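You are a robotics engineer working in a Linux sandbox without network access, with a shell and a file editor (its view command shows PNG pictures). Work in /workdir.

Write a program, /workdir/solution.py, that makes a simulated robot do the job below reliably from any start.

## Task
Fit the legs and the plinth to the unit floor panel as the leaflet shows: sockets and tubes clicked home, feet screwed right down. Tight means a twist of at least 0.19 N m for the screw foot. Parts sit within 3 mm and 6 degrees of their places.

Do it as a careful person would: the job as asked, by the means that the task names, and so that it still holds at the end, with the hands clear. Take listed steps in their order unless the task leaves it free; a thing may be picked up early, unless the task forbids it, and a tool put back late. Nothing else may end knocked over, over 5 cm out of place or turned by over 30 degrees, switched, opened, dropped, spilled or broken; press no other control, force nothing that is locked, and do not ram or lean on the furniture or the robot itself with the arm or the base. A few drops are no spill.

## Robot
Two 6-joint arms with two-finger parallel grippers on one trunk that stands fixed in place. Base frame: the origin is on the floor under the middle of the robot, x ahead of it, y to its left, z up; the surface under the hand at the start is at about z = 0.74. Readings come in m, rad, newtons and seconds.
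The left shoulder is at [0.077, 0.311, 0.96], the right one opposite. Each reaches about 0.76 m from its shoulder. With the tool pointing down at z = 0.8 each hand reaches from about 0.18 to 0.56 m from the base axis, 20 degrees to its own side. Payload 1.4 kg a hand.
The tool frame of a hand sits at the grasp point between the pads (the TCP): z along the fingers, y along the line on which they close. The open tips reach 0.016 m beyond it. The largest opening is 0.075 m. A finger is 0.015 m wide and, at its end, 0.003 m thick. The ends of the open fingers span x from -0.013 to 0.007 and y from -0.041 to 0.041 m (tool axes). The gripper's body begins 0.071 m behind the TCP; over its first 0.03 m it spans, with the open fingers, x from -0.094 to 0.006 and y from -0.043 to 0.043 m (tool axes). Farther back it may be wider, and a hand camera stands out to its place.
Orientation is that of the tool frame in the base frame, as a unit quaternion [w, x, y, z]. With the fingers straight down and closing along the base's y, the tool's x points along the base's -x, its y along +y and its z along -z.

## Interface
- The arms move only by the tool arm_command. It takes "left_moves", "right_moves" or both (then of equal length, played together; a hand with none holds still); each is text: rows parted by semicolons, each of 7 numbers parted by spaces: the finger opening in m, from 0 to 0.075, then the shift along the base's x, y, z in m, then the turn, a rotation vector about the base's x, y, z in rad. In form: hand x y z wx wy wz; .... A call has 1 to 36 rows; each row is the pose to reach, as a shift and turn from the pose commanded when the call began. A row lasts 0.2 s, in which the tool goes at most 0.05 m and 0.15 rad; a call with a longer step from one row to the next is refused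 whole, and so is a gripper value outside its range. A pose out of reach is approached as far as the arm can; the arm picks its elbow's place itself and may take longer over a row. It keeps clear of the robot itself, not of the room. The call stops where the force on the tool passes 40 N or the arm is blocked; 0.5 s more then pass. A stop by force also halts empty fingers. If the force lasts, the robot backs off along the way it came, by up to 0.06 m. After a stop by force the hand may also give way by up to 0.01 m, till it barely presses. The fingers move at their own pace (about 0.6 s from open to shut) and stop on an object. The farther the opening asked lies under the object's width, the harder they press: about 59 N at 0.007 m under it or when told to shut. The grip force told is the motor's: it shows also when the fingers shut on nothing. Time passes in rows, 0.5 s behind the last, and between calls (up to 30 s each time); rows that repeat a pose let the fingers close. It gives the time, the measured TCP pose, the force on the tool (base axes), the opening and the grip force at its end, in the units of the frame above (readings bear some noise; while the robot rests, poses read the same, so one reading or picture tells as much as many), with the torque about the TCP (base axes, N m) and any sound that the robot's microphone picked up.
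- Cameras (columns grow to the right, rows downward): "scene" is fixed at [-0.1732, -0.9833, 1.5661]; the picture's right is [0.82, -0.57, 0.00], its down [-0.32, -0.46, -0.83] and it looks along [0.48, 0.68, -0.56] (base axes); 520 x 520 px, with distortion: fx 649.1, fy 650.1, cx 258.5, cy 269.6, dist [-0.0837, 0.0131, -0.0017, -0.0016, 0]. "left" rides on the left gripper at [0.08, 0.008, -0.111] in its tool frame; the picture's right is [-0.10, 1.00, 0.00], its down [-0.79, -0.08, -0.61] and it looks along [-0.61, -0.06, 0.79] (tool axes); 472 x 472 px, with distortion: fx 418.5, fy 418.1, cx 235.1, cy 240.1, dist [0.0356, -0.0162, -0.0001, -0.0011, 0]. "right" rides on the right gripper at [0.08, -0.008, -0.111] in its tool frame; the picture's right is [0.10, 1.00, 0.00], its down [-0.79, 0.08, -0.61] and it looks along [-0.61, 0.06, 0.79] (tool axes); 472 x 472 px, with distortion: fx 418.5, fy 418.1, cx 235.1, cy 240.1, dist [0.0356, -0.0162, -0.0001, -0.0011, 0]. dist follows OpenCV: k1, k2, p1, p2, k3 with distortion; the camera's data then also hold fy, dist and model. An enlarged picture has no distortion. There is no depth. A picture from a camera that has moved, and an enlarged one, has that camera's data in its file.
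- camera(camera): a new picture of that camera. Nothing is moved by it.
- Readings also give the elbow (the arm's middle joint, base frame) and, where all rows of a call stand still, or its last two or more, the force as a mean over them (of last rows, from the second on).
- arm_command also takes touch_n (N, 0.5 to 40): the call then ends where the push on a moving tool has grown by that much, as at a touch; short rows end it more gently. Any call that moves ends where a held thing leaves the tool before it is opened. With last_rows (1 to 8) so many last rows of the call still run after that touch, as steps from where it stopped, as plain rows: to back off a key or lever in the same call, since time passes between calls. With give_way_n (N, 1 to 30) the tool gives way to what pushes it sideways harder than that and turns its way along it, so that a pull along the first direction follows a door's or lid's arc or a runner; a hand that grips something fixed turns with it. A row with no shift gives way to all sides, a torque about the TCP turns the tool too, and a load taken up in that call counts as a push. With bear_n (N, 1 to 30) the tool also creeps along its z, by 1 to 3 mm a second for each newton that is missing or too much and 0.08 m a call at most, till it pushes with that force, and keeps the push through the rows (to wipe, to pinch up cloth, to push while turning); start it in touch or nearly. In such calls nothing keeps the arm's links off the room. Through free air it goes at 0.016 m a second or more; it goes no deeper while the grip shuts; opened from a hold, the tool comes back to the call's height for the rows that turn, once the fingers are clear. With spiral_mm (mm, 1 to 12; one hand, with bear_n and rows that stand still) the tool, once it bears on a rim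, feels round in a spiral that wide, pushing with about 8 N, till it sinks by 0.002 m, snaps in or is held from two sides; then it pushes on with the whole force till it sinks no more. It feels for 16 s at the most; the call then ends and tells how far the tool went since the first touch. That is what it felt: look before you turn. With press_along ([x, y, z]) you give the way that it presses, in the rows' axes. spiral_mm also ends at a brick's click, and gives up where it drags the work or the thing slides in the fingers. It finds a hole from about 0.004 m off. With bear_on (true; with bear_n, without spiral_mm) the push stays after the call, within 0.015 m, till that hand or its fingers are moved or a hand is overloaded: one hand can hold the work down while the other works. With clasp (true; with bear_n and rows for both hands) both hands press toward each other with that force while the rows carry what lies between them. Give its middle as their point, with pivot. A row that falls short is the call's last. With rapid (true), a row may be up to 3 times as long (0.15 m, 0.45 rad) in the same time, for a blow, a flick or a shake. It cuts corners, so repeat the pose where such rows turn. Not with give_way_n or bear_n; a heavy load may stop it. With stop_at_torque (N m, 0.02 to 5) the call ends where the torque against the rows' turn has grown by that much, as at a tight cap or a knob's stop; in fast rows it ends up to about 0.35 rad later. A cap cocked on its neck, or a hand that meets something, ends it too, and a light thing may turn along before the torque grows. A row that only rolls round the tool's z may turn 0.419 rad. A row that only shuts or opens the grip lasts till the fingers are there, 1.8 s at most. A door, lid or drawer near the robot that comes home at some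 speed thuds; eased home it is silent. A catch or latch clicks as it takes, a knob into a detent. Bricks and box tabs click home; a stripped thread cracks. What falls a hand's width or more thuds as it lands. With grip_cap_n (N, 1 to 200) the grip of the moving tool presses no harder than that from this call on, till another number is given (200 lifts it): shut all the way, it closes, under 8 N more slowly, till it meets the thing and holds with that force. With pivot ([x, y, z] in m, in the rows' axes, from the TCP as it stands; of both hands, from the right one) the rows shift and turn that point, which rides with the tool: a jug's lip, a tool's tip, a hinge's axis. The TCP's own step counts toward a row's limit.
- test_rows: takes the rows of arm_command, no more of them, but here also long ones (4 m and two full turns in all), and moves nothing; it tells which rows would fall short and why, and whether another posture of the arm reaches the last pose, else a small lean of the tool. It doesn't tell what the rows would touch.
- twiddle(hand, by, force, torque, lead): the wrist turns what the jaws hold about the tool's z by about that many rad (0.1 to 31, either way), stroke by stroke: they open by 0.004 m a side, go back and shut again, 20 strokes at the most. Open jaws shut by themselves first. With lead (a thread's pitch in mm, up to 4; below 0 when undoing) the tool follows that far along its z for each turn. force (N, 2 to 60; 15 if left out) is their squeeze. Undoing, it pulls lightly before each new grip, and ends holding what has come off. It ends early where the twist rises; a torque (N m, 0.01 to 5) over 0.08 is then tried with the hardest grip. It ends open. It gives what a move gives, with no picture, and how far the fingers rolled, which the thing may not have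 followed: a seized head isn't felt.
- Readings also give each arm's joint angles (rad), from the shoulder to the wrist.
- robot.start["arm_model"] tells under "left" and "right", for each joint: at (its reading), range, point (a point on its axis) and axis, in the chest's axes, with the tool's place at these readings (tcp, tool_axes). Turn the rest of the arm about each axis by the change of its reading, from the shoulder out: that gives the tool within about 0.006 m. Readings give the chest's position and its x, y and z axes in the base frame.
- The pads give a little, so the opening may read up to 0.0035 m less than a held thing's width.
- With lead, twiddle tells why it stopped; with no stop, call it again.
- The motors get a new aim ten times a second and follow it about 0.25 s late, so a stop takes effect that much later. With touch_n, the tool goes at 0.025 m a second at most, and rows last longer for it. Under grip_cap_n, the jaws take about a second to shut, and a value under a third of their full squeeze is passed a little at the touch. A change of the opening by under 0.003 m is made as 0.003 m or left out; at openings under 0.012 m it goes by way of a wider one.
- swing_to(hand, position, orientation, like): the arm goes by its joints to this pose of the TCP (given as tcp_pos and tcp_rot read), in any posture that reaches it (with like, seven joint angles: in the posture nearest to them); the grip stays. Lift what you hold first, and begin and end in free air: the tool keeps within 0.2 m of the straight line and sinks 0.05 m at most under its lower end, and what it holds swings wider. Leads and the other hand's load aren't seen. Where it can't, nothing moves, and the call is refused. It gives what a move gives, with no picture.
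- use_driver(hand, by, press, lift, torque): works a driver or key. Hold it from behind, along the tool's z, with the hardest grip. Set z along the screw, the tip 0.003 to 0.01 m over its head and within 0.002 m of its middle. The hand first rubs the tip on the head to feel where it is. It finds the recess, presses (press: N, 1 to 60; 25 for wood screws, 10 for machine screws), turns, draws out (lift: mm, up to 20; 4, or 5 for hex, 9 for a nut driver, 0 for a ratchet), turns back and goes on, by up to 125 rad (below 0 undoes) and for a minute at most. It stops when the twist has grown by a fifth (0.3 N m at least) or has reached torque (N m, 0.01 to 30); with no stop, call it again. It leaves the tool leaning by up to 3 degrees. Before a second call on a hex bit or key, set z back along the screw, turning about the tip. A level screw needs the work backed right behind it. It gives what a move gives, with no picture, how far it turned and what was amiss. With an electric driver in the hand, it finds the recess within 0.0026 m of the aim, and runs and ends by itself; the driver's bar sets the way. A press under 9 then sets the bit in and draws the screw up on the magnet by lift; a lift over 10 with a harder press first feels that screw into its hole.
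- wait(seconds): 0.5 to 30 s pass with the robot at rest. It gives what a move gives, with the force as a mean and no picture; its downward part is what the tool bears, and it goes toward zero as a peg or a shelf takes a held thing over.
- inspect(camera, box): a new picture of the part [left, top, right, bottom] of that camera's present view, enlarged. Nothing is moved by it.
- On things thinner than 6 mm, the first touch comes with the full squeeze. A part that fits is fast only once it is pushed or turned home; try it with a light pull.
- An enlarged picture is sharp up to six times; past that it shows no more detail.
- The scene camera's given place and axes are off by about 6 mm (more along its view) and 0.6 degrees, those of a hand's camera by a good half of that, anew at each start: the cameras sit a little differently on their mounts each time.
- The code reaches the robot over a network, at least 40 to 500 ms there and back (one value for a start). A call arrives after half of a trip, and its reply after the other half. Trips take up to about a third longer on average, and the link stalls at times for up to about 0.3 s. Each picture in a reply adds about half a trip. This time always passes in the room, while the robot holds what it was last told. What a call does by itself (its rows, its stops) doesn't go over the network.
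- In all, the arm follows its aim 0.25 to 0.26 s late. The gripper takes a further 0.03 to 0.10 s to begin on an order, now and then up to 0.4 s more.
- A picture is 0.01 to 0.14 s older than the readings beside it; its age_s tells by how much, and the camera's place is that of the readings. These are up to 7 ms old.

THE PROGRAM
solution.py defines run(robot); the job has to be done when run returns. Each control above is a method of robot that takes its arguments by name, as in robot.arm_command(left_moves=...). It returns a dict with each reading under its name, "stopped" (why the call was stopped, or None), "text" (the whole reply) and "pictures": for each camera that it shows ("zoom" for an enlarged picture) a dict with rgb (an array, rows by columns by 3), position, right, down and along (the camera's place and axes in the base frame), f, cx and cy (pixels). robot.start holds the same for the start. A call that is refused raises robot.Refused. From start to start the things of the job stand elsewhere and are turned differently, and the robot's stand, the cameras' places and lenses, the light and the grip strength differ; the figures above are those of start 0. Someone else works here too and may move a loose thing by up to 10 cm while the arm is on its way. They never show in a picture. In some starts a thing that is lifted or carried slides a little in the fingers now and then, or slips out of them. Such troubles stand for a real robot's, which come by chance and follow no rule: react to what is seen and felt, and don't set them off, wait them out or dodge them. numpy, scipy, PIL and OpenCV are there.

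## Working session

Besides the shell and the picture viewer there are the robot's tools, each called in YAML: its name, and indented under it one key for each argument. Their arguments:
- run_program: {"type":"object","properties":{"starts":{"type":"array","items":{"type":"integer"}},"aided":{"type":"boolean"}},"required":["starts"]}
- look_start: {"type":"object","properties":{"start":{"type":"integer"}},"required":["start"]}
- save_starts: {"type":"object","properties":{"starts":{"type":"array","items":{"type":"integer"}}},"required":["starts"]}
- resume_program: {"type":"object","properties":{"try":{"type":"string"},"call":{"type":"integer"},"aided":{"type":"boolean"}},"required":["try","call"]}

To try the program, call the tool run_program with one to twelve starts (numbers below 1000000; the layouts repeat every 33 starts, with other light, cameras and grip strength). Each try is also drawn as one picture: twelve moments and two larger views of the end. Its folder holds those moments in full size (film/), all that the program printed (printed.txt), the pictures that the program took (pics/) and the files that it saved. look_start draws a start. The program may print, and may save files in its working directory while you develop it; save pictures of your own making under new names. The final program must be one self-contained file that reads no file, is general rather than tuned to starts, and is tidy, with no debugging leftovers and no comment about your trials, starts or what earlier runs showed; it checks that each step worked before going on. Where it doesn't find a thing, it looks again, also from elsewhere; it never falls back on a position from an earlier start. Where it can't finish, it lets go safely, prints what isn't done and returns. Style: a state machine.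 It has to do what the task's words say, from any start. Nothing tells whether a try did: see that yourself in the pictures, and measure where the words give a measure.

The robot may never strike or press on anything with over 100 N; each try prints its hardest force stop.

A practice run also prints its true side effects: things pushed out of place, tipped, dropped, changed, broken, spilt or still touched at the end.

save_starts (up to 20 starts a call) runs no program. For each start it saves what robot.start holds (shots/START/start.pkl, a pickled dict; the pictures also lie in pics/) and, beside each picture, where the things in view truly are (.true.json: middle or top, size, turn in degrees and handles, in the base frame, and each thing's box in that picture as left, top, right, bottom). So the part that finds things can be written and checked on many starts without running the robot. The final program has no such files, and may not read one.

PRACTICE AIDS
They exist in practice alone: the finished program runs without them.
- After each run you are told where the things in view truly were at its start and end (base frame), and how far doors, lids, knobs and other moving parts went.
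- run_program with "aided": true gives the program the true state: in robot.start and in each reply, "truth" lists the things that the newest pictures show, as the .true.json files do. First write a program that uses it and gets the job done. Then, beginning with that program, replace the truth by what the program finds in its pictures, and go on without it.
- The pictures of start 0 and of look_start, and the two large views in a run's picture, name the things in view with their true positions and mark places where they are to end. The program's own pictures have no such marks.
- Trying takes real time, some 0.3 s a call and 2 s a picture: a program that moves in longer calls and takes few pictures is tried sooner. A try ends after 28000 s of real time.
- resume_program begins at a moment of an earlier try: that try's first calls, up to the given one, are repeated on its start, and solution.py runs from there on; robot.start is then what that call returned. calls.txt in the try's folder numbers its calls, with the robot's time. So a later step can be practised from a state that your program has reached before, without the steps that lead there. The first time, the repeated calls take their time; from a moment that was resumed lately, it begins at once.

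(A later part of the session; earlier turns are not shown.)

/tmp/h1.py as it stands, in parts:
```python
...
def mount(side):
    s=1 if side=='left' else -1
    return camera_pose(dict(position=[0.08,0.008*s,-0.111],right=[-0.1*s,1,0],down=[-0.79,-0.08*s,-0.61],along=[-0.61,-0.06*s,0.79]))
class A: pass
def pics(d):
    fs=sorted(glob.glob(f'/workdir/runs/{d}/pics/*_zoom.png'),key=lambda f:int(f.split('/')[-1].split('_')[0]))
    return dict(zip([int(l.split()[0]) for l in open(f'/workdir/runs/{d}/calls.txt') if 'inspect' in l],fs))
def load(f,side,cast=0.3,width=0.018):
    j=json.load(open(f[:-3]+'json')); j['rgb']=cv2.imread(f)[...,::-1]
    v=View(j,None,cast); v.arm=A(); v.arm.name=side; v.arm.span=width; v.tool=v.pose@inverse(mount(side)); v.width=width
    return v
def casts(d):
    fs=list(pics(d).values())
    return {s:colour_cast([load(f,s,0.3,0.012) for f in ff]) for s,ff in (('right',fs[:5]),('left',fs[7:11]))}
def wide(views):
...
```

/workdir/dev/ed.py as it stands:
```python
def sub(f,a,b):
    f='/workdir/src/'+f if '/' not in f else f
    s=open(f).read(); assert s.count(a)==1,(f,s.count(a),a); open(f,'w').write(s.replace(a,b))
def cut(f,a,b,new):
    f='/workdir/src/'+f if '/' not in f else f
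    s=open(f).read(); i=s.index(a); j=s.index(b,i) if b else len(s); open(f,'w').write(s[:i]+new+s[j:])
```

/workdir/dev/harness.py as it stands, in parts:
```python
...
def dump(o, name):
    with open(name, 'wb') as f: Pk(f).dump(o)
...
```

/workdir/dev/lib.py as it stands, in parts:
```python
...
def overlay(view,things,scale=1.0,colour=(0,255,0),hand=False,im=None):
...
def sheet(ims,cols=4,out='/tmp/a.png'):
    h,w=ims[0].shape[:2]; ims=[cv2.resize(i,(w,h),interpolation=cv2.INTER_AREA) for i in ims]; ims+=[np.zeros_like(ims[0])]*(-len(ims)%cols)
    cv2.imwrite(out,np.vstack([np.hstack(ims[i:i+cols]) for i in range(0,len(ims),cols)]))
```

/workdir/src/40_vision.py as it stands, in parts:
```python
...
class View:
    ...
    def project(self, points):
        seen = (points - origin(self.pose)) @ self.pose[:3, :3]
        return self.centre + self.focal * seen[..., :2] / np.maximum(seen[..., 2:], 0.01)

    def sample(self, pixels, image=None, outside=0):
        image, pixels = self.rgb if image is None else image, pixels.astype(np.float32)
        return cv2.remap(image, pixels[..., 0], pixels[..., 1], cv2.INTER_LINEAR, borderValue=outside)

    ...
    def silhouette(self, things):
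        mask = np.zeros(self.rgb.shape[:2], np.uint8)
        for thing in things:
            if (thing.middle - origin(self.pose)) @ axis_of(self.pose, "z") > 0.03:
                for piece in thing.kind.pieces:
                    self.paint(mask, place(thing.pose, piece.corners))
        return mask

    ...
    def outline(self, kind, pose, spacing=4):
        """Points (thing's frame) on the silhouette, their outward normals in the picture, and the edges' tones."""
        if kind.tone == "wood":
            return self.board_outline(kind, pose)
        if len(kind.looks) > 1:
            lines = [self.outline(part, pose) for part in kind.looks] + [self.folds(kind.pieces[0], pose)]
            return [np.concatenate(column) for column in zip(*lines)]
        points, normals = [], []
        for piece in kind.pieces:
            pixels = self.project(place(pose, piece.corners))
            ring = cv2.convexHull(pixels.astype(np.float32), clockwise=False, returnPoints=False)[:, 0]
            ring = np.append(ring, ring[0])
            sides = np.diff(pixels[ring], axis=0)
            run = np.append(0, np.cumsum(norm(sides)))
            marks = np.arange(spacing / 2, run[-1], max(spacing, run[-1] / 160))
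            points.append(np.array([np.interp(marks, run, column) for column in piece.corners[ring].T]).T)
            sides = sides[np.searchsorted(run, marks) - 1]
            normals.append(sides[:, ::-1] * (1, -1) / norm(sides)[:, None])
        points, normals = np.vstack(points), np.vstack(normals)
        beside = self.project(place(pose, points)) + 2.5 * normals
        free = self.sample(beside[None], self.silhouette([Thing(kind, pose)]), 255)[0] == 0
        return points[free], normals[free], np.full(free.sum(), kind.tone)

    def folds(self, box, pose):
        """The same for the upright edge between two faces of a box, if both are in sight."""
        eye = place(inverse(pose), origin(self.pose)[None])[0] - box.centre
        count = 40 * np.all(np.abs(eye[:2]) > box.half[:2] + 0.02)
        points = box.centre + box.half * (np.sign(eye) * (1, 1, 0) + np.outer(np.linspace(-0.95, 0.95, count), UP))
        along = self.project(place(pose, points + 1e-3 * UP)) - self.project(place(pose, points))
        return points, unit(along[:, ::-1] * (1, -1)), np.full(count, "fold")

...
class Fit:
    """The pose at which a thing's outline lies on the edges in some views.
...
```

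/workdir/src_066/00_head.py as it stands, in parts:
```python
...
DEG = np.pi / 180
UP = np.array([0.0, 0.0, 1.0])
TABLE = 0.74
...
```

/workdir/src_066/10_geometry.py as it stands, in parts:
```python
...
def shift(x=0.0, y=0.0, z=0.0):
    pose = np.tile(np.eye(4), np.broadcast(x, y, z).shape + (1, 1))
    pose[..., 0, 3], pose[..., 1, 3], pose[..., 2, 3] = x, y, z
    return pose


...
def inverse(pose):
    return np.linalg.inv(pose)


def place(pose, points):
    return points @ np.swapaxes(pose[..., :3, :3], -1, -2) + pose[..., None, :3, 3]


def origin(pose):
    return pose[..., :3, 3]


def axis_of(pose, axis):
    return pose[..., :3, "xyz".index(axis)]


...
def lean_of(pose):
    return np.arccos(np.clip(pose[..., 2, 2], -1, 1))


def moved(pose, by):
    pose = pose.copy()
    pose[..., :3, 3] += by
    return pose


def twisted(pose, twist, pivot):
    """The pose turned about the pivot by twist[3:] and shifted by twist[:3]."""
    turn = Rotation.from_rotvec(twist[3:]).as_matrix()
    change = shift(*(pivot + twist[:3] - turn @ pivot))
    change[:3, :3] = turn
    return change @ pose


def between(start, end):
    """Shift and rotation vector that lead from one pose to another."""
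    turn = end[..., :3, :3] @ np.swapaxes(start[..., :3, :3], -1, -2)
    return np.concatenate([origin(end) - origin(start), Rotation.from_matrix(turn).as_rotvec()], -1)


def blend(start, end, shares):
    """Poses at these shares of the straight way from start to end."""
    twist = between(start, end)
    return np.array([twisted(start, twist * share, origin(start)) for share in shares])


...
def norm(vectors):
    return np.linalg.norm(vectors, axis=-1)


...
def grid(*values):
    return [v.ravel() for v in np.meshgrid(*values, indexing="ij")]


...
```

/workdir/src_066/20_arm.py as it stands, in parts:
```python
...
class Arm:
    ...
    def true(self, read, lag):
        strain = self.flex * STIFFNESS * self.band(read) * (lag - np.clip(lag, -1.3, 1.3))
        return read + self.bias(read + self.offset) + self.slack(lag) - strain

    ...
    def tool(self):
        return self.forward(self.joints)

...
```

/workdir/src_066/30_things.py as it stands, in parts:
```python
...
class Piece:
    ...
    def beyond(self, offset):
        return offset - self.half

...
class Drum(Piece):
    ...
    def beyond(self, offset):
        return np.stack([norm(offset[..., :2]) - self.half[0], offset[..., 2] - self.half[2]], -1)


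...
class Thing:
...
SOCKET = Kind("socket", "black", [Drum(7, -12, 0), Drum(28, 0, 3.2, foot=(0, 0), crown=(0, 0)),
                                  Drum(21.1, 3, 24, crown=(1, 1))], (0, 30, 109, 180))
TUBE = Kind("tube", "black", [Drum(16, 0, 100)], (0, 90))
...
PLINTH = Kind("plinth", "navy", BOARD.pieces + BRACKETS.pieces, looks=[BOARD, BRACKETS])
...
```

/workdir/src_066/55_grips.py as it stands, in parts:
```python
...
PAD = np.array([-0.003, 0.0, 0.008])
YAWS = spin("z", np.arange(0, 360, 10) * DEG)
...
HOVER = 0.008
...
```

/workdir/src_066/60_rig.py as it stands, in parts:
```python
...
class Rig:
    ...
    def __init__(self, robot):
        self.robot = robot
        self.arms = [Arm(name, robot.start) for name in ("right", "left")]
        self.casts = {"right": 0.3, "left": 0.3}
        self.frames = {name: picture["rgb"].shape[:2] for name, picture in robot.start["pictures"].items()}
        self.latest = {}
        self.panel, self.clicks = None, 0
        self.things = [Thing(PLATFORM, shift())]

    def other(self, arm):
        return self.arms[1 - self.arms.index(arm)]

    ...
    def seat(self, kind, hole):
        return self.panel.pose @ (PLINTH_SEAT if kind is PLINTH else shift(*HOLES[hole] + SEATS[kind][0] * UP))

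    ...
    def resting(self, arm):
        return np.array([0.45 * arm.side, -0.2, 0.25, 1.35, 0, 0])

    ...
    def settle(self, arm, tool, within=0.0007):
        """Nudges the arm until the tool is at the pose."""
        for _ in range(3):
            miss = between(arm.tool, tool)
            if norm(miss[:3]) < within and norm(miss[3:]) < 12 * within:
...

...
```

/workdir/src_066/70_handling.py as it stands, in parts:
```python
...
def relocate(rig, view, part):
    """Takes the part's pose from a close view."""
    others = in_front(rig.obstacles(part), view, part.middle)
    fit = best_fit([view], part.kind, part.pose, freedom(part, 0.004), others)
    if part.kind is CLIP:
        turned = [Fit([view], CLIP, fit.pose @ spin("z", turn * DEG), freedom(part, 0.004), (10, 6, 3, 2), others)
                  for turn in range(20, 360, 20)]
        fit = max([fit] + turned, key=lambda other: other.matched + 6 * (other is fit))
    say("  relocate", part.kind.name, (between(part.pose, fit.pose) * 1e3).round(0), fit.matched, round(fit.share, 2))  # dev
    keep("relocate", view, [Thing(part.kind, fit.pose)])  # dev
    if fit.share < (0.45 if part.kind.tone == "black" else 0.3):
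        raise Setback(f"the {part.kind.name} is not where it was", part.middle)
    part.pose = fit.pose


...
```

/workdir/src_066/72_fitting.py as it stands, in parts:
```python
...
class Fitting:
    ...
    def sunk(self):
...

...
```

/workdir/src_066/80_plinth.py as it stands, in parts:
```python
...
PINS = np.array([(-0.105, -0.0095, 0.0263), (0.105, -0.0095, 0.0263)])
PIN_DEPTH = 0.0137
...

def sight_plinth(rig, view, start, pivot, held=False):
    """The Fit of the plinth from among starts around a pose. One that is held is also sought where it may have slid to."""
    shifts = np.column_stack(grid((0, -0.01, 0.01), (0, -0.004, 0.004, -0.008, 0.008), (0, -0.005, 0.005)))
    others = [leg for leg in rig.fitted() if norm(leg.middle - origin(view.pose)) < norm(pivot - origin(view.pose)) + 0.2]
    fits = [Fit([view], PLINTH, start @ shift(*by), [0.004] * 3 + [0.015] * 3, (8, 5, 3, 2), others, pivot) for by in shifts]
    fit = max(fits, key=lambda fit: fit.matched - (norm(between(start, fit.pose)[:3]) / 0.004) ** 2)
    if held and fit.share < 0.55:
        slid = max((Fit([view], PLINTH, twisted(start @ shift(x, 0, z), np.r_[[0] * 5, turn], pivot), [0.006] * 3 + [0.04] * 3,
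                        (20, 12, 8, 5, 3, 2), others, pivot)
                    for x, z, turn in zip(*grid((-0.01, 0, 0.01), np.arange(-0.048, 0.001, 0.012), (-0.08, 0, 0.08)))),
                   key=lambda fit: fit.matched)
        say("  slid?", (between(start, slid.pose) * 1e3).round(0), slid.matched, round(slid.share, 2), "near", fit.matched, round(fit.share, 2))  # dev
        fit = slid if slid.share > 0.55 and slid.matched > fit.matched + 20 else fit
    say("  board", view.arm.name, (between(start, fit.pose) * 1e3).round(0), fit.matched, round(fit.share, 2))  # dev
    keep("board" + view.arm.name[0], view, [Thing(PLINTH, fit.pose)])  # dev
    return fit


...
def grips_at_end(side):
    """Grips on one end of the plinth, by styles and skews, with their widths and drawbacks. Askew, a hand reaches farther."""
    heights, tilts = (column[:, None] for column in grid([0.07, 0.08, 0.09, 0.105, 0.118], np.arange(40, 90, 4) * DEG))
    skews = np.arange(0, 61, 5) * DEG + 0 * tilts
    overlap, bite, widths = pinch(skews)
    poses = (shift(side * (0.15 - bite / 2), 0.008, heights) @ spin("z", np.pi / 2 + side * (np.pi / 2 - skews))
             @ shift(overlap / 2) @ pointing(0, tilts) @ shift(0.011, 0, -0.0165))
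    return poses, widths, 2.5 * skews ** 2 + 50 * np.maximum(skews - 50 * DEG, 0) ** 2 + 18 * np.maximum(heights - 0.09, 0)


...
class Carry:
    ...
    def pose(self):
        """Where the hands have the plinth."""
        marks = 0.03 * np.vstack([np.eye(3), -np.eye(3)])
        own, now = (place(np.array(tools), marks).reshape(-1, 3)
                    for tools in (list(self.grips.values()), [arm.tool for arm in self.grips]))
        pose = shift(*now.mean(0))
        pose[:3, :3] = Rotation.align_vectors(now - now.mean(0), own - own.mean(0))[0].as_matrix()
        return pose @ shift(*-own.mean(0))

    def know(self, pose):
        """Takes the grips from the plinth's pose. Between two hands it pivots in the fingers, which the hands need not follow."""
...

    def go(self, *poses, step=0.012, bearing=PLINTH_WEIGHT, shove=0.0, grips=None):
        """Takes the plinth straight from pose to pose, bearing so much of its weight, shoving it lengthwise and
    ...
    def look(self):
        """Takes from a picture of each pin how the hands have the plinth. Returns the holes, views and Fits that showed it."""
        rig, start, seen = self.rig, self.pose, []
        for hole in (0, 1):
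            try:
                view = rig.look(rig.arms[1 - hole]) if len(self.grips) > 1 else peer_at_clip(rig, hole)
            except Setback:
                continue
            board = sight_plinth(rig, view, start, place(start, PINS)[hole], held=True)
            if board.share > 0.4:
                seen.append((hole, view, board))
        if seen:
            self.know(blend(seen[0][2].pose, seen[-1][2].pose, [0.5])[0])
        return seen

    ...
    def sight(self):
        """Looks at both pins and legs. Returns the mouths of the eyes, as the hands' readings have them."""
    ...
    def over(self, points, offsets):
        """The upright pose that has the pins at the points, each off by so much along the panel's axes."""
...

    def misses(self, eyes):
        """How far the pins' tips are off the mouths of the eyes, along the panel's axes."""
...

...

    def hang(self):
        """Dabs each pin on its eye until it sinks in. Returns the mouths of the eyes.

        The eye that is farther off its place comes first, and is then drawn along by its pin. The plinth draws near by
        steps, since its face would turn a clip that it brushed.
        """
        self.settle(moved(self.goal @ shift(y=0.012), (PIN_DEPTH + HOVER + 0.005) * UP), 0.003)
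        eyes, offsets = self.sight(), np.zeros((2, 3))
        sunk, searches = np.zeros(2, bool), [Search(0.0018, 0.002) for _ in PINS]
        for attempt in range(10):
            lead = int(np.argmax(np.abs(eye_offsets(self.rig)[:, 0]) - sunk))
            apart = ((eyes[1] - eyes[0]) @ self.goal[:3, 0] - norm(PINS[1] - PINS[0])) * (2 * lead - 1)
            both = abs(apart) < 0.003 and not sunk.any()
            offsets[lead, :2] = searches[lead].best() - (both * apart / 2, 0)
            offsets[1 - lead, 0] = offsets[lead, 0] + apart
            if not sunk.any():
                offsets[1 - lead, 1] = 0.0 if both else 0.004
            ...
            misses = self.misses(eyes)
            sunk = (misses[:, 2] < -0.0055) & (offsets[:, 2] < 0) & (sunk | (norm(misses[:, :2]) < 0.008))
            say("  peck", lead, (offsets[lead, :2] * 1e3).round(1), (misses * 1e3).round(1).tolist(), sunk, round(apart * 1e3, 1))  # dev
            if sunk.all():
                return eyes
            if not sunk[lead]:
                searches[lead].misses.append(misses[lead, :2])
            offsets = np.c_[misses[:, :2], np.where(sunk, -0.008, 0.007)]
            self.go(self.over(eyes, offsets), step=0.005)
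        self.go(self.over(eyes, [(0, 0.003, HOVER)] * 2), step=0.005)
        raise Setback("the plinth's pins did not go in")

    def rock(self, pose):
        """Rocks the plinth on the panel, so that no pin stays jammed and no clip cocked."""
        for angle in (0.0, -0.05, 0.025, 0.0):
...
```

```bash
cd /workdir && export OMP_NUM_THREADS=1 && python3 - <<'P'
exec(open('dev/ed.py').read())
f='80_plinth.py'
cut(f,'def sight_plinth(','    say("  board", view.arm.name','''def beside_fingers(pose, arm):
    """How far a plinth at that pose is from lying between the arm's fingers."""
    grip = inverse(pose) @ arm.tool
    return max(abs(origin(grip @ shift(*PAD))[1] - 0.008) - 0.004 - 0.012 * abs(grip[0, 1]), 0)


def sight_plinth(rig, view, start, pivot, holder=None):
    """The Fit of the plinth from among starts around a pose. One that is held is also sought where it may have slid to."""
    def merit(fit):
        return fit.matched - (min((beside_fingers(fit.pose, holder) / 0.001) ** 2, 40) if holder else 0)

    shifts = np.column_stack(grid((0, -0.01, 0.01), (0, -0.004, 0.004, -0.008, 0.008), (0, -0.005, 0.005)))
    others = [leg for leg in rig.fitted() if norm(leg.middle - origin(view.pose)) < norm(pivot - origin(view.pose)) + 0.2]
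    fits = [Fit([view], PLINTH, start @ shift(*by), [0.004] * 3 + [0.015] * 3, (8, 5, 3, 2), others, pivot) for by in shifts]
    fit = max(fits, key=lambda fit: merit(fit) - (norm(between(start, fit.pose)[:3]) / 0.004) ** 2)
    if holder and fit.share < 0.7:
        turns = np.array([(0, 0, 0), (0, 0, -0.08), (0, 0, 0.08), (0, -0.12, 0), (0, 0.12, 0)]) @ start[:3, :3].T
        slid = max((Fit([view], PLINTH, twisted(start, np.r_[0, 0, 0, turn], pivot) @ shift(x, 0, z), [0.006] * 3 + [0.04] * 3,
                        (20, 12, 8, 5, 3, 2), others, pivot)
                    for x, z in zip(*grid((-0.01, 0, 0.01), np.arange(-0.048, 0.013, 0.012))) for turn in turns), key=merit)
        say("  slid?", (between(start, slid.pose) * 1e3).round(0), slid.matched, round(merit(slid)), round(slid.share, 2), "near", fit.matched, round(merit(fit)), round(fit.share, 2))  # dev
        fit = slid if slid.share > 0.5 and merit(slid) > merit(fit) + 20 else fit
''')
sub(f,'''        marks = 0.03 * np.vstack([np.eye(3), -np.eye(3)])
        own, now = (place(np.array(tools), marks).reshape(-1, 3)
                    for tools in (list(self.grips.values()), [arm.tool for arm in self.grips]))
        pose = shift(*now.mean(0))
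        pose[:3, :3] = Rotation.align_vectors(now - now.mean(0), own - own.mean(0))[0].as_matrix()
        return pose @ shift(*-own.mean(0))
''','''        return aligned(list(self.grips.values()), [arm.tool for arm in self.grips])
''')
sub(f,'''            board = sight_plinth(rig, view, start, place(start, PINS)[hole], held=True)
            if board.share > 0.4:
                seen.append((hole, view, board))
        if seen:
            self.know(blend(seen[0][2].pose, seen[-1][2].pose, [0.5])[0])
''','''            holder = view.arm if view.arm in self.grips else rig.other(view.arm)
            board = sight_plinth(rig, view, start, place(start, PINS)[hole], holder)
            if board.share > 0.4:
                seen.append((hole, view, board))
        if seen:
            pins = np.array([shift(*PINS[hole]) for hole, _, _ in seen])
            self.know(aligned(pins, [board.pose for _, _, board in seen] @ pins))
''')
sub(f,'''    def hang(self):
''','''    def hover(self):
        """Holds the plinth level, a little over and behind its seat. Returns the mouths of the eyes."""
        pose = moved(self.goal @ shift(y=0.012), (PIN_DEPTH + HOVER + 0.005) * UP)
        for _ in range(3):
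            self.settle(pose, 0.003)
            believed, eyes = self.pose, self.sight()
            if norm(place(believed, PINS) - place(self.pose, PINS)).max() < 0.007:
                break
        return eyes

    def hang(self):
''')
sub(f,'''        self.settle(moved(self.goal @ shift(y=0.012), (PIN_DEPTH + HOVER + 0.005) * UP), 0.003)
        eyes, offsets = self.sight(), np.zeros((2, 3))
''','''        eyes, offsets = self.hover(), np.zeros((2, 3))
''')
sub(f,'''            self.go(self.over(eyes, offsets), step=0.005)
        self.go(self.over(eyes, [(0, 0.003, HOVER)] * 2), step=0.005)
''','''            self.go(self.over(eyes, offsets), step=0.005)
            if sunk.any() and attempt % 3 == 2:
                eyes = self.sight()
                sunk &= (self.misses(eyes)[:, 2] < -0.001) & (np.abs(self.misses(eyes)[:, 1]) < 0.006)
        self.go(self.over(eyes, [(0, 0.003, HOVER)] * 2), step=0.005)
''')
sub('10_geometry.py','''def blend(''','''def aligned(own, now):
    """The pose of a body that best brings its own frames to where they now are."""
    marks = 0.03 * np.vstack([np.eye(3), -np.eye(3)])
    own, now = (place(np.array(frames), marks).reshape(-1, 3) for frames in (own, now))
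    pose = shift(*now.mean(0))
    pose[:3, :3] = Rotation.align_vectors(now - now.mean(0), own - own.mean(0))[0].as_matrix()
    return pose @ shift(*-own.mean(0))


def blend(''')
f='70_handling.py'
sub(f,'''    """Takes the part's pose from a close view."""
''','''    """Takes the part's pose from a close view. It may be propped on something.

    Less of it has to show where earlier close views were unclear and it has been found there again since.
    """
''')
sub(f,'''    say("  relocate", part''','''    elif part.kind.tone == "black" and fit.share < 0.55:
        propped = max((Fit([view], part.kind, twisted(part.pose, np.r_[0.004 * UP, 0.35 * axis_of(yaw, "x")], part.middle),
                           [0.006] * 3 + [0.15] * 3, (24, 16, 10, 6, 3, 2), others) for yaw in YAWS[::4]),
                      key=lambda other: other.matched)
        say("  propped?", (between(part.pose, propped.pose) * 1e3).round(0), propped.matched, round(propped.share, 2), "near", fit.matched, round(fit.share, 2))  # dev
        fit = propped if propped.share > 0.65 and propped.matched > fit.matched + 25 else fit
    say("  relocate", part''')
sub(f,'''    if fit.share < (0.45 if part.kind.tone == "black" else 0.3):
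''','''    earlier = sum(norm(spot - part.middle) < 0.015 for spot in rig.unclear)
    if fit.share < (0.45 if part.kind.tone == "black" else 0.3) * 0.8 ** earlier:
        rig.unclear.append(part.middle)
''')
sub('60_rig.py','''        self.latest = {}
''','''        self.latest, self.unclear = {}, []
''')
sub('80_plinth.py','18 * np.maximum(heights - 0.09, 0)','20 * np.maximum(heights - 0.08, 0)')
P
cat > /tmp/h3.py <<'P'
__name__='x'
exec(open('/tmp/h1.py').read())
say=print
class R:
    unclear=[]
    def __init__(s,th=()): s.th=list(th)
    def fitted(s): return s.th
    def obstacles(s,*a): return s.th
if sys.argv[1]=='p':
  for d,n,drop in (('066_start403',1092,(0.035,0)),('066_start405',932,(0,0.038)),('066_start405',941,(0.01,-0.01)),('066_start403',933,(0,0)),('066_start409',900,(0,0)),('066_start406',952,(0.03,0))):
    P=pics(d); C=casts(d); W=pickle.load(open(f'/tmp/wide_{d}.pkl','rb'))
    for hole,side in enumerate(('left','right')):
        v=load(P[n+hole],side,C[side]); v.arm.tool=v.tool; true=W[n][hole]
        ends=np.array([shift(-0.14,0,0.09),shift(0.14,0,0.09)])
        start=true@aligned(ends,[moved(e,z*UP) for e,z in zip(ends,drop)])
        t=time.time(); f=sight_plinth(R(),v,start,place(start,PINS)[hole],v.arm)
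        print('==',d,n+hole,'err',(place(inverse(true)@f.pose,PINS)-PINS)[hole]*1e3,round(time.time()-t,1),'s')
else:
    d='066_start404'; P=pics(d); C=casts(d); ims=[]
    for n in (344,410,504,538):
        j=json.load(open(P[n][:-3]+'json')); v=load(P[n],'left',C['left'],0.064)
        # the upright pose that a survey would give, placed by a wide fit
        p0=SOCKET.resting(0.34,-0.114,TABLE,0,np.pi)
        f=max([Fit([v],SOCKET,twisted(moved(p0,(x,0,z)),np.r_[0,0,0,0.35*axis_of(y,'x')],origin(p0)),[0.01]*3+[0.15]*3,(40,24,16,10,6,3,2)) for x in (-0.02,0,0.02) for z in (0,0.02,0.04) for y in YAWS[::6]],key=lambda f:f.matched)
        m=Thing(SOCKET,f.pose).middle; print(n,'wide',f.matched,f.share,lean_of(f.pose)/DEG,m*1e3)
        part=Thing(SOCKET,moved(p0,m-Thing(SOCKET,p0).middle+(0.003,0.004,-0.005)))
        tube=Thing(TUBE,moved(TUBE.resting(0.329,-0.185,TABLE,82*DEG,np.pi/2),m-(0.34,-0.114,0.763)))
        try: relocate(R([tube]),v,part)
        except Setback as e: print(e)
        print(lean_of(part.pose)/DEG,(part.middle-m)*1e3); ims.append(overlay(v,[part,tube])[:260,100:400])
    sheet(ims)
P
(python3 /tmp/h3.py p > /tmp/o1 2>&1 & python3 /tmp/h3.py s > /tmp/o2 2>&1; wait); cat /tmp/o1 /tmp/o2
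```

```text
  slid? [  -1.  -12.  -17. -120.   11.    2.] 168 168 0.75 near 110 110 0.5
  board left [  -1.  -12.  -17. -120.   11.    2.] 168 0.75
== 066_start403 1092 err [ 0.  0. -0.] 1.4 s
  slid? [ -0.  -9. -13. -73.  10.  -6.] 106 106 0.66 near 104 104 0.64
  board right [ -1.  -7.  -6. -12.   2.  -2.] 104 0.64
== 066_start403 1093 err [-1.3  0.   0.7] 1.4 s
  slid? [  0.  13. -19. 131.  -7.  -3.] 151 151 0.66 near 101 101 0.44
  board left [  0.  13. -19. 131.  -7.  -3.] 151 0.66
== 066_start405 932 err [0. 0. 0.] 1.2 s
  slid? [ 11.  18. -28.  92. -15. -43.] 136 136 0.68 near 110 110 0.55
  board right [ 11.  18. -28.  92. -15. -43.] 136 0.68
== 066_start405 933 err [-8.3  3.6 -4.8] 1.3 s
  slid? [  0.  -6.  -0. -70.   0.  -3.] 143 143 0.63 near 129 129 0.57
  board left [ -1.  -3.  -6. -18.  14.   1.] 129 0.57
== 066_start405 941 err [-1.6 -0.4 -0.1] 1.3 s
  slid? [  20.   -1.   17.    7.   -0. -132.] 123 123 0.59 near 83 83 0.55
  board right [  20.   -1.   17.    7.   -0. -132.] 123 0.59
== 066_start405 942 err [-7.   7.1  9. ] 1.2 s
  board left [ 0.  1. -0.  2. -1.  2.] 184 0.85
== 066_start403 933 err [-1.  -0.2  0.1] 0.3 s
  slid? [  20.    5.  -31.   28.   -7. -107.] 129 129 0.69 near 100 100 0.53
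  board right [  20.    5.  -31.   28.   -7. -107.] 129 0.69
== 066_start403 934 err [ -7.1   6.3 -34.7] 1.2 s
  slid? [ -1.  -0.  19. -28.   3.   0.] 131 131 0.68 near 125 125 0.62
  board left [-0. -1. -1. -7. -1. -1.] 125 0.62
== 066_start409 900 err [ 0.6  0.1 -1.7] 1.1 s
  board right [-0.  0. -0. -0.  0.  0.] 177 0.73
== 066_start409 901 err [-0.  0. -0.] 0.3 s
  slid? [  -2.   -9.  -16. -103.    8.    7.] 139 139 0.74 near 80 80 0.33
  board left [  -2.   -9.  -16. -103.    8.    7.] 139 0.74
== 066_start406 952 err [ 0. -0. -0.] 1.2 s
  board right [-1. -5. -4. -1. -1.  5.] 143 0.75
== 066_start406 953 err [-1.4 -0.2  0.7] 0.3 s
344 wide 81 0.7297297297297297 161.19713476751346 [ 342.2 -125.1  765.8]
  propped? [  -3.   -1.    6. -299.   86.   64.] 66 0.69 near 25 0.28
  relocate socket [  -3.   -1.    6. -299.   86.   64.] 66 0.69
162.179913319959 [-0.2  1.3  0.9]
410 wide 86 0.7747747747747747 159.53659828446624 [ 343.2 -125.4  765.6]
  propped? [  -4.    1.    7. -302.   91.   30.] 69 0.79 near 11 0.19
  relocate socket [  -4.    1.    7. -302.   91.   30.] 69 0.79
161.9604040681155 [-1.2  2.8  2.1]
504 wide 82 0.7735849056603774 160.20199207672692 [ 344.3 -124.9  767. ]
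  propped? [  -4.    0.    6. -302.   81.   16.] 68 0.77 near 8 0.14
  relocate socket [  -4.    0.    6. -302.   81.   16.] 68 0.77
162.07877788888445 [-1.   2.3  1.8]
538 wide 82 0.7592592592592593 161.42548916360047 [ 346.2 -122.5  766.7]
  propped? [  -3.   -0.    6. -304.   80.    9.] 72 0.86 near 11 0.18
  relocate socket [  -3.   -0.    6. -304.   80.    9.] 72 0.86
162.007883583416 [-0.6  1.7  1.2]
```

View /tmp/a.png

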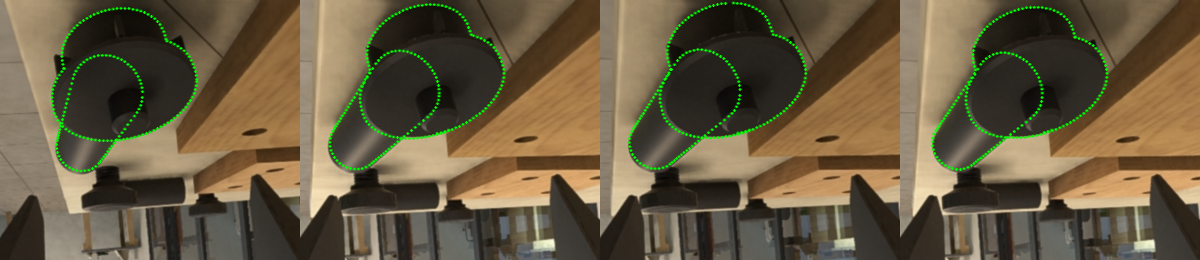

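```bash
cd /workdir && export OMP_NUM_THREADS=1 && python3 - <<'P'
exec(open('dev/ed.py').read())
sub('40_vision.py','''        count = 40 * np.all(np.abs(eye[:2]) > box.half[:2] + 0.02)
''','''        beyond = np.abs(eye[:2]) - box.half[:2]
        count = 40 * (beyond.min() > 0.03 * beyond.max())
''')
P
cat > /tmp/h4.py <<'P'
__name__='x'
exec(open('/tmp/h1.py').read())
ims=[]; out={}
for d in sys.argv[2:]:
    d='066_start'+d; P=pics(d); C=casts(d); k=0
    for n in P:
        if n+1 in P and n>600:
            ja,jb=[json.load(open(P[k][:-3]+'json')) for k in (n,n+1)]
            if 0.42<ja['position'][1]-jb['position'][1]<0.6 and ja['position'][0]>0.4 and jb['position'][0]>0.4 and ja['f']<500 and jb['f']<500:
                k+=1
                if not (k in (1,3) or d[-3:]=='403' and k==5): continue
                views=[load(P[n],'left',C['left']),load(P[n+1],'right',C['right'])]
                r=wide(views)
                for hole,(f,p) in enumerate(r):
                    v=views[hole]; piv=place(f.pose,PINS)[hole]
                    alts=[Fit([v],PLINTH,twisted(f.pose@shift(x,0,z),np.r_[0,0,0,0,0,t],piv),[0.006]*3+[0.04]*3,(20,12,8,5,3,2),(),piv) for x in (-0.008,0.008) for z in (-0.024,-0.012,0,0.012,0.024) for t in (-0.1,0,0.1)]
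                    f=max(alts+[f],key=lambda f:f.matched); piv=place(f.pose,PINS)[hole]
                    far=[g for g in alts if norm(((place(g.pose,PINS)[hole]-piv)@f.pose[:3,:3])[1:])>0.005]
                    g=max(far,key=lambda f:f.matched)
                    out[d,n,hole]=f.pose
                    print(d[-3:],n+hole,origin(inverse(f.pose)@v.tool@shift(*PAD))*1e3,'eye y',round(origin(inverse(f.pose)@v.pose)[1]*1e3),f.matched,round(f.share,2),'rival',g.matched,(place(g.pose,PINS)[hole]-piv)@f.pose[:3,:3]*1e3,round(between(f.pose,g.pose)[5]*1e3),flush=True)
                    im=overlay(v,[Thing(PLINTH,f.pose)])[:340,110:380]; cv2.putText(im,f'{d[-3:]} {n+hole}',(2,330),0,0.6,(0,0,255),2); ims.append(im)
pickle.dump((ims,out),open(sys.argv[1],'wb'))
P
(python3 /tmp/h4.py /tmp/p1.pkl 403 401 402 404 > /tmp/o1 2>&1 & python3 /tmp/h4.py /tmp/p2.pkl 405 407 409 410 > /tmp/o2 2>&1; wait); cat /tmp/o1 /tmp/o2; python3 - <<'P'
import pickle,cv2,numpy as np
ims=pickle.load(open('/tmp/p1.pkl','rb'))[0]+pickle.load(open('/tmp/p2.pkl','rb'))[0]
ims=[cv2.resize((255*(i/255.)**0.65).astype(np.uint8),(180,226),interpolation=cv2.INTER_AREA) for i in ims]; c=10; ims+=[0*ims[0]]*(-len(ims)%c)
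cv2.imwrite('/tmp/a.png',np.vstack([np.hstack(ims[i:i+c]) for i in range(0,len(ims),c)]))
P
```

```text
403 928 [-136.9    6.7   85.9] eye y -26 174 0.81 rival 135 [ 2.3  0.7 -9.6] -1
403 929 [129.    4.5  99.8] eye y 0 142 0.67 rival 136 [ 3.4 -4.8 12.8] 109
403 939 [-137.2    6.6   86.1] eye y -29 182 0.77 rival 146 [ 1.4  0.5 -9.7] 0
403 940 [128.4   4.9  87.3] eye y 0 142 0.72 rival 139 [-0.   0.  12.9] 1
403 1092 [-138.7    6.5  117.1] eye y -26 167 0.75 rival 112 [ 0.7 -0.   9.4] -9
403 1093 [128.6   5.9  68. ] eye y 5 101 0.64 rival 96 [ -3.6  -1.6 -26.8] 40
401 829 [-148.2   10.5   85.9] eye y 0 146 0.72 rival 130 [  1.7   0.1 -11.2] 0
401 830 [147.8   5.   70.7] eye y -39 161 0.72 rival 124 [ 0.4 -0.2 -9.3] 3
401 837 [-149.3   10.3   85.7] eye y -1 145 0.71 rival 130 [ 10.1   0.9 -27.7] -4
401 838 [145.2   5.9  69.1] eye y -38 147 0.68 rival 105 [ -1.2   0.6 -10.6] -4
402 734 [-139.6    2.5   69.5] eye y -54 197 0.83 rival 145 [-0.   0.1 -8.7] 2
402 735 [144.1   7.7 107.6] eye y 0 122 0.63 rival 121 [-0.7  0.  25.6] 1
402 741 [-139.7    2.7   69.6] eye y -51 166 0.69 rival 129 [ 0.2  0.2 -9.7] 4
402 742 [144.5   7.6  99.6] eye y 0 130 0.68 rival 125 [ 0.3 -0.1 11.8] 0
405 932 [-140.8   11.1   86.6] eye y -36 151 0.67 rival 102 [ 2.2  0.7 -8.5] 0
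405 933 [137.2   4.1  87.3] eye y 0 132 0.64 rival 130 [  3.   -0.  -27.5] 3
405 941 [-141.5   10.9   86.6] eye y -34 144 0.64 rival 105 [  1.7   0.6 -10.3] -2
405 942 [140.    3.5  97.4] eye y 0 130 0.63 rival 126 [  4.9  -6.1 -10.6] 137
407 982 [-138.    10.    69.2] eye y -21 120 0.7 rival 98 [ 0.3  0.1 -8.5] 0
407 983 [138.4   8.7  68.3] eye y -42 167 0.72 rival 123 [-0.1  0.1 -8.5] -1
407 991 [-140.8    8.5  104.4] eye y 0 120 0.64 rival 114 [0.8 0.  9.6] -1
407 992 [138.7   8.6  67.7] eye y -46 157 0.68 rival 91 [ 0.1 -0.8 -9.3] 25
409 895 [-141.2    8.2   94.7] eye y -1 124 0.66 rival 122 [ 1.  0. 16.] -1
409 896 [134.4   5.6  88.4] eye y -56 174 0.71 rival 126 [ 1.  -0.5  5.2] 1
409 903 [-135.5    8.6   96.2] eye y 0 133 0.69 rival 126 [  1.3   0.2 -13.8] -1
409 904 [135.4   5.2  88.3] eye y -56 176 0.72 rival 113 [-1.3  0.9 -8.7] -7
410 796 [-132.5   11.5   78. ] eye y -55 163 0.65 rival 113 [ 0.7  0.4 -9.3] -3
410 797 [139.6   9.6 106.9] eye y 0 127 0.72 rival 119 [-1.6  0.1 20.3] 1
410 805 [-132.    11.7   78.7] eye y -53 157 0.63 rival 112 [ 1.2  0.6 -9.5] 0
410 806 [141.8   9.3  96.6] eye y 0 137 0.77 rival 124 [ 0.8 -0.1 13.2] -1
```

View /tmp/a.png

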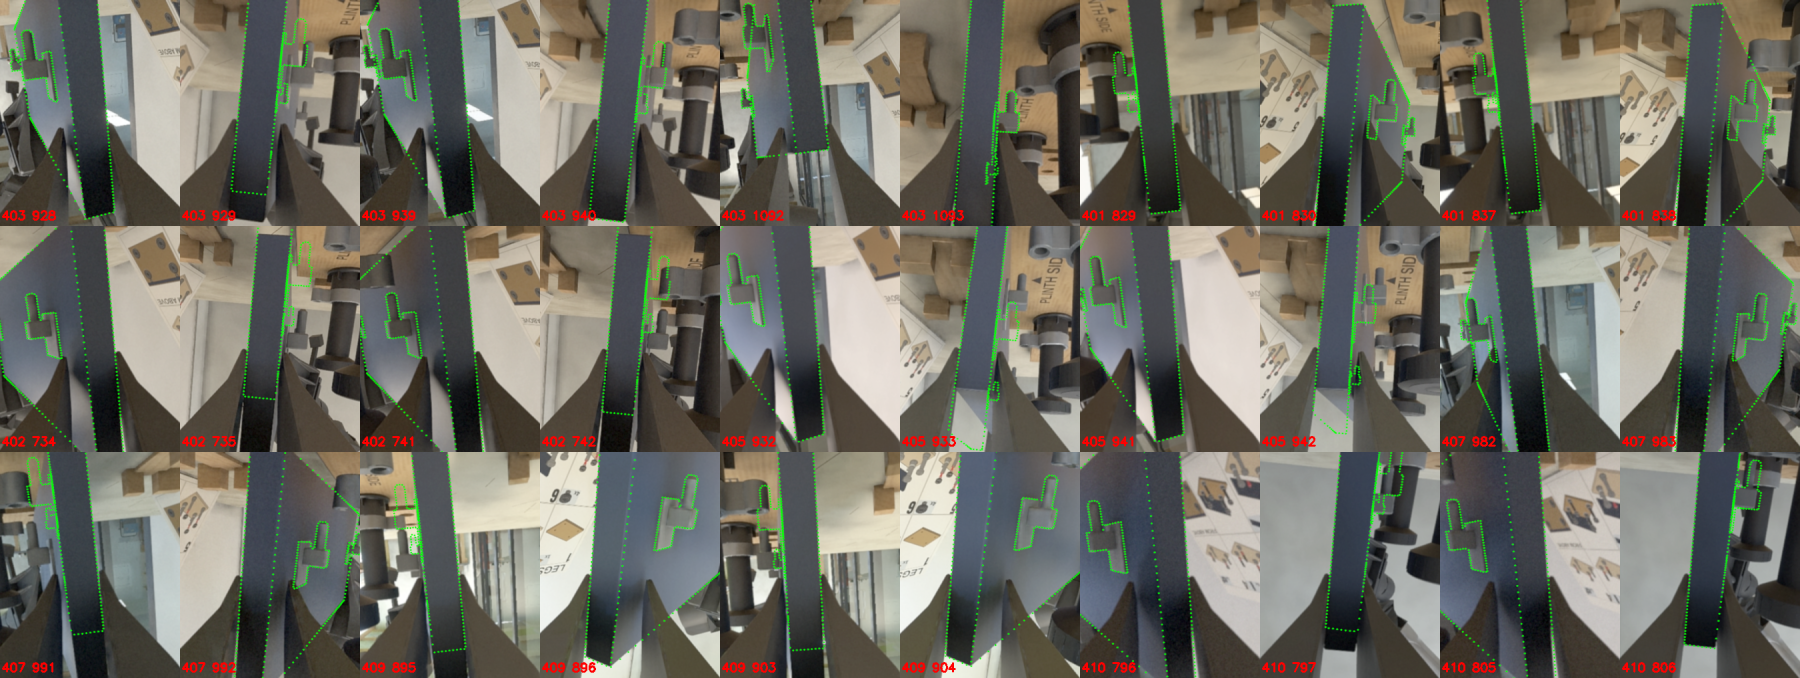

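```bash
cd /workdir && export OMP_NUM_THREADS=1 && python3 - <<'P'
exec(open('dev/ed.py').read())
sub('40_vision.py','''            lines = [self.outline(part, pose) for part in kind.looks] + [self.folds(kind.pieces[0], pose)]
''','''            lines = self.outline(kind.looks[0], pose), self.details(*kind.looks, pose), self.folds(kind.pieces[0], pose)
''')
sub('40_vision.py','''    def folds(self, box, pose):
''','''    def details(self, body, fittings, pose):
        """The same for the fittings on a body, but not where they run along the body's own silhouette."""
        points, normals, tones = self.outline(fittings, pose)
        if not len(points):
            return points, normals, tones
        beside = self.project(place(pose, points)) + np.multiply.outer((-3, 3), normals)
        own = np.equal(*self.sample(beside, self.silhouette([Thing(body, pose)])))
        return points[own], normals[own], tones[own]

    def folds(self, box, pose):
''')
f='80_plinth.py'
cut(f,'def beside_fingers(','    shifts = np.column_stack','''def beside_fingers(pose, arm, seen_at):
    """How far a plinth at that pose is from lying between the arm's fingers. It is surest near where it was seen."""
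    pad = arm.tool @ shift(*PAD)
    grip = inverse(pose) @ pad
    return max(abs(grip[1, 3] - 0.008) - 0.002 - 0.012 * abs(grip[0, 1]) - 0.04 * norm(origin(pad) - seen_at), 0)


def sight_plinth(rig, view, start, pivot, holders=()):
    """The Fit of the plinth from among starts around a pose. One that is held is also sought where it may have slid to."""
    def merit(fit):
        return fit.matched - sum(min((beside_fingers(fit.pose, arm, pivot) / 0.001) ** 2, 40) for arm in holders)

''')
sub(f,'if holder and fit.share','if holders and fit.share')
sub(f,'''            holder = view.arm if view.arm in self.grips else rig.other(view.arm)
''','')
sub(f,'place(start, PINS)[hole], holder)','place(start, PINS)[hole], self.grips)')
P
(python3 /tmp/h4.py /tmp/p1.pkl 403 401 402 404 > /tmp/o1 2>&1 & python3 /tmp/h4.py /tmp/p2.pkl 405 407 409 410 > /tmp/o2 2>&1; wait); cat /tmp/o1 /tmp/o2; cat > /tmp/sh.py <<'P'
import pickle,cv2,numpy as np
ims=pickle.load(open('/tmp/p1.pkl','rb'))[0]+pickle.load(open('/tmp/p2.pkl','rb'))[0]
ims=[cv2.resize((255*(i/255.)**0.65).astype(np.uint8),(180,226),interpolation=cv2.INTER_AREA) for i in ims]; c=10; ims+=[0*ims[0]]*(-len(ims)%c)
cv2.imwrite('/tmp/a.png',np.vstack([np.hstack(ims[i:i+c]) for i in range(0,len(ims),c)]))
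P
python3 /tmp/sh.py
```

```text
403 928 [-136.7    6.8   85.9] eye y -26 169 0.8 rival 128 [ 1.9  0.6 -9.8] 0
403 929 [125.4   7.2  87.7] eye y -13 130 0.65 rival 111 [-2.4  5.1 -0.3] -110
403 939 [-137.2    6.6   86.1] eye y -29 180 0.78 rival 143 [ 1.3  0.4 -9.7] 0
403 940 [128.6   6.6  87.9] eye y -10 108 0.54 rival 100 [-3.6  4.  14.9] -78
403 1092 [-138.7    6.5  117.1] eye y -26 155 0.74 rival 115 [-2.1 -0.4 10.4] -1
403 1093 [129.4   5.9  67.7] eye y 5 97 0.64 rival 89 [ -2.4  -1.7 -26. ] 40
401 829 [-143.7   10.8   87.5] eye y 5 124 0.69 rival 104 [  7.3  -1.3 -10.6] -41
401 830 [147.5   5.2  70.5] eye y -38 157 0.73 rival 115 [ 0.7 -0.3 -9.3] 3
401 837 [-143.8   10.7   87.6] eye y 6 125 0.69 rival 112 [  9.6  -1.4 -25.9] -45
401 838 [145.2   5.9  69.2] eye y -38 137 0.66 rival 93 [ -0.8   0.3 -10.5] 1
402 734 [-139.6    2.5   69.4] eye y -54 187 0.81 rival 140 [-0.6 -0.1 -8.7] 3
402 735 [143.8   7.9  65. ] eye y -5 113 0.74 rival 76 [ -2.4   3.1 -10. ] -67
402 741 [-140.4    2.3   69.5] eye y -52 159 0.68 rival 121 [-0.   0.1 -9.7] 6
402 742 [143.5   7.9  65. ] eye y -7 106 0.68 rival 88 [ -4.7   2.9 -24.7] -51
405 932 [-140.7   11.1   86.7] eye y -36 147 0.69 rival 103 [ 2.2  0.8 -8.5] 0
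405 933 [136.4   5.3 107.3] eye y -11 129 0.7 rival 102 [ -6.7   4.7 -10.6] -85
405 941 [-141.8   10.8   86.4] eye y -34 139 0.64 rival 82 [-0.1 -0.2  9.9] -2
405 942 [136.1   5.6 108.3] eye y -17 126 0.68 rival 98 [-1.   0.  -5.3] 6
407 982 [-137.5   10.1   69.7] eye y -21 123 0.77 rival 90 [ 0.   0.1 -8.5] 2
407 983 [138.6   8.6  68.3] eye y -42 158 0.71 rival 111 [ 0.   0.2 -8.5] -4
407 991 [-136.3   10.3   70.4] eye y -15 118 0.72 rival 88 [  0.7   0.6 -10. ] 12
407 992 [139.1   8.5  67.7] eye y -46 149 0.66 rival 107 [ 2.6 -2.  -9.4] 20
409 895 [-137.5    9.    66.8] eye y -3 86 0.7 rival 81 [  5.6   1.5 -23.5] 19
409 896 [134.4   5.6  88.4] eye y -56 164 0.69 rival 109 [-1.9  1.3 -9.2] -1
409 903 [-134.9    9.4   70.5] eye y -5 104 0.69 rival 90 [  2.3   1.7 -22.2] 35
409 904 [135.3   5.2  88.3] eye y -56 171 0.71 rival 114 [-1.3  1.  -8.7] -9
410 796 [-132.4   11.5   78. ] eye y -55 160 0.66 rival 105 [ 1.1  0.7 -9.3] -4
410 797 [139.2   9.   95.6] eye y 9 104 0.69 rival 91 [ -6.7  -2.9 -11.3] 74
410 805 [-131.8   11.7   78.7] eye y -53 153 0.62 rival 108 [ 1.4  0.7 -9.5] 0
410 806 [137.7   9.   98.7] eye y 8 103 0.7 rival 89 [-0.5 -2.7 12.9] 62
```

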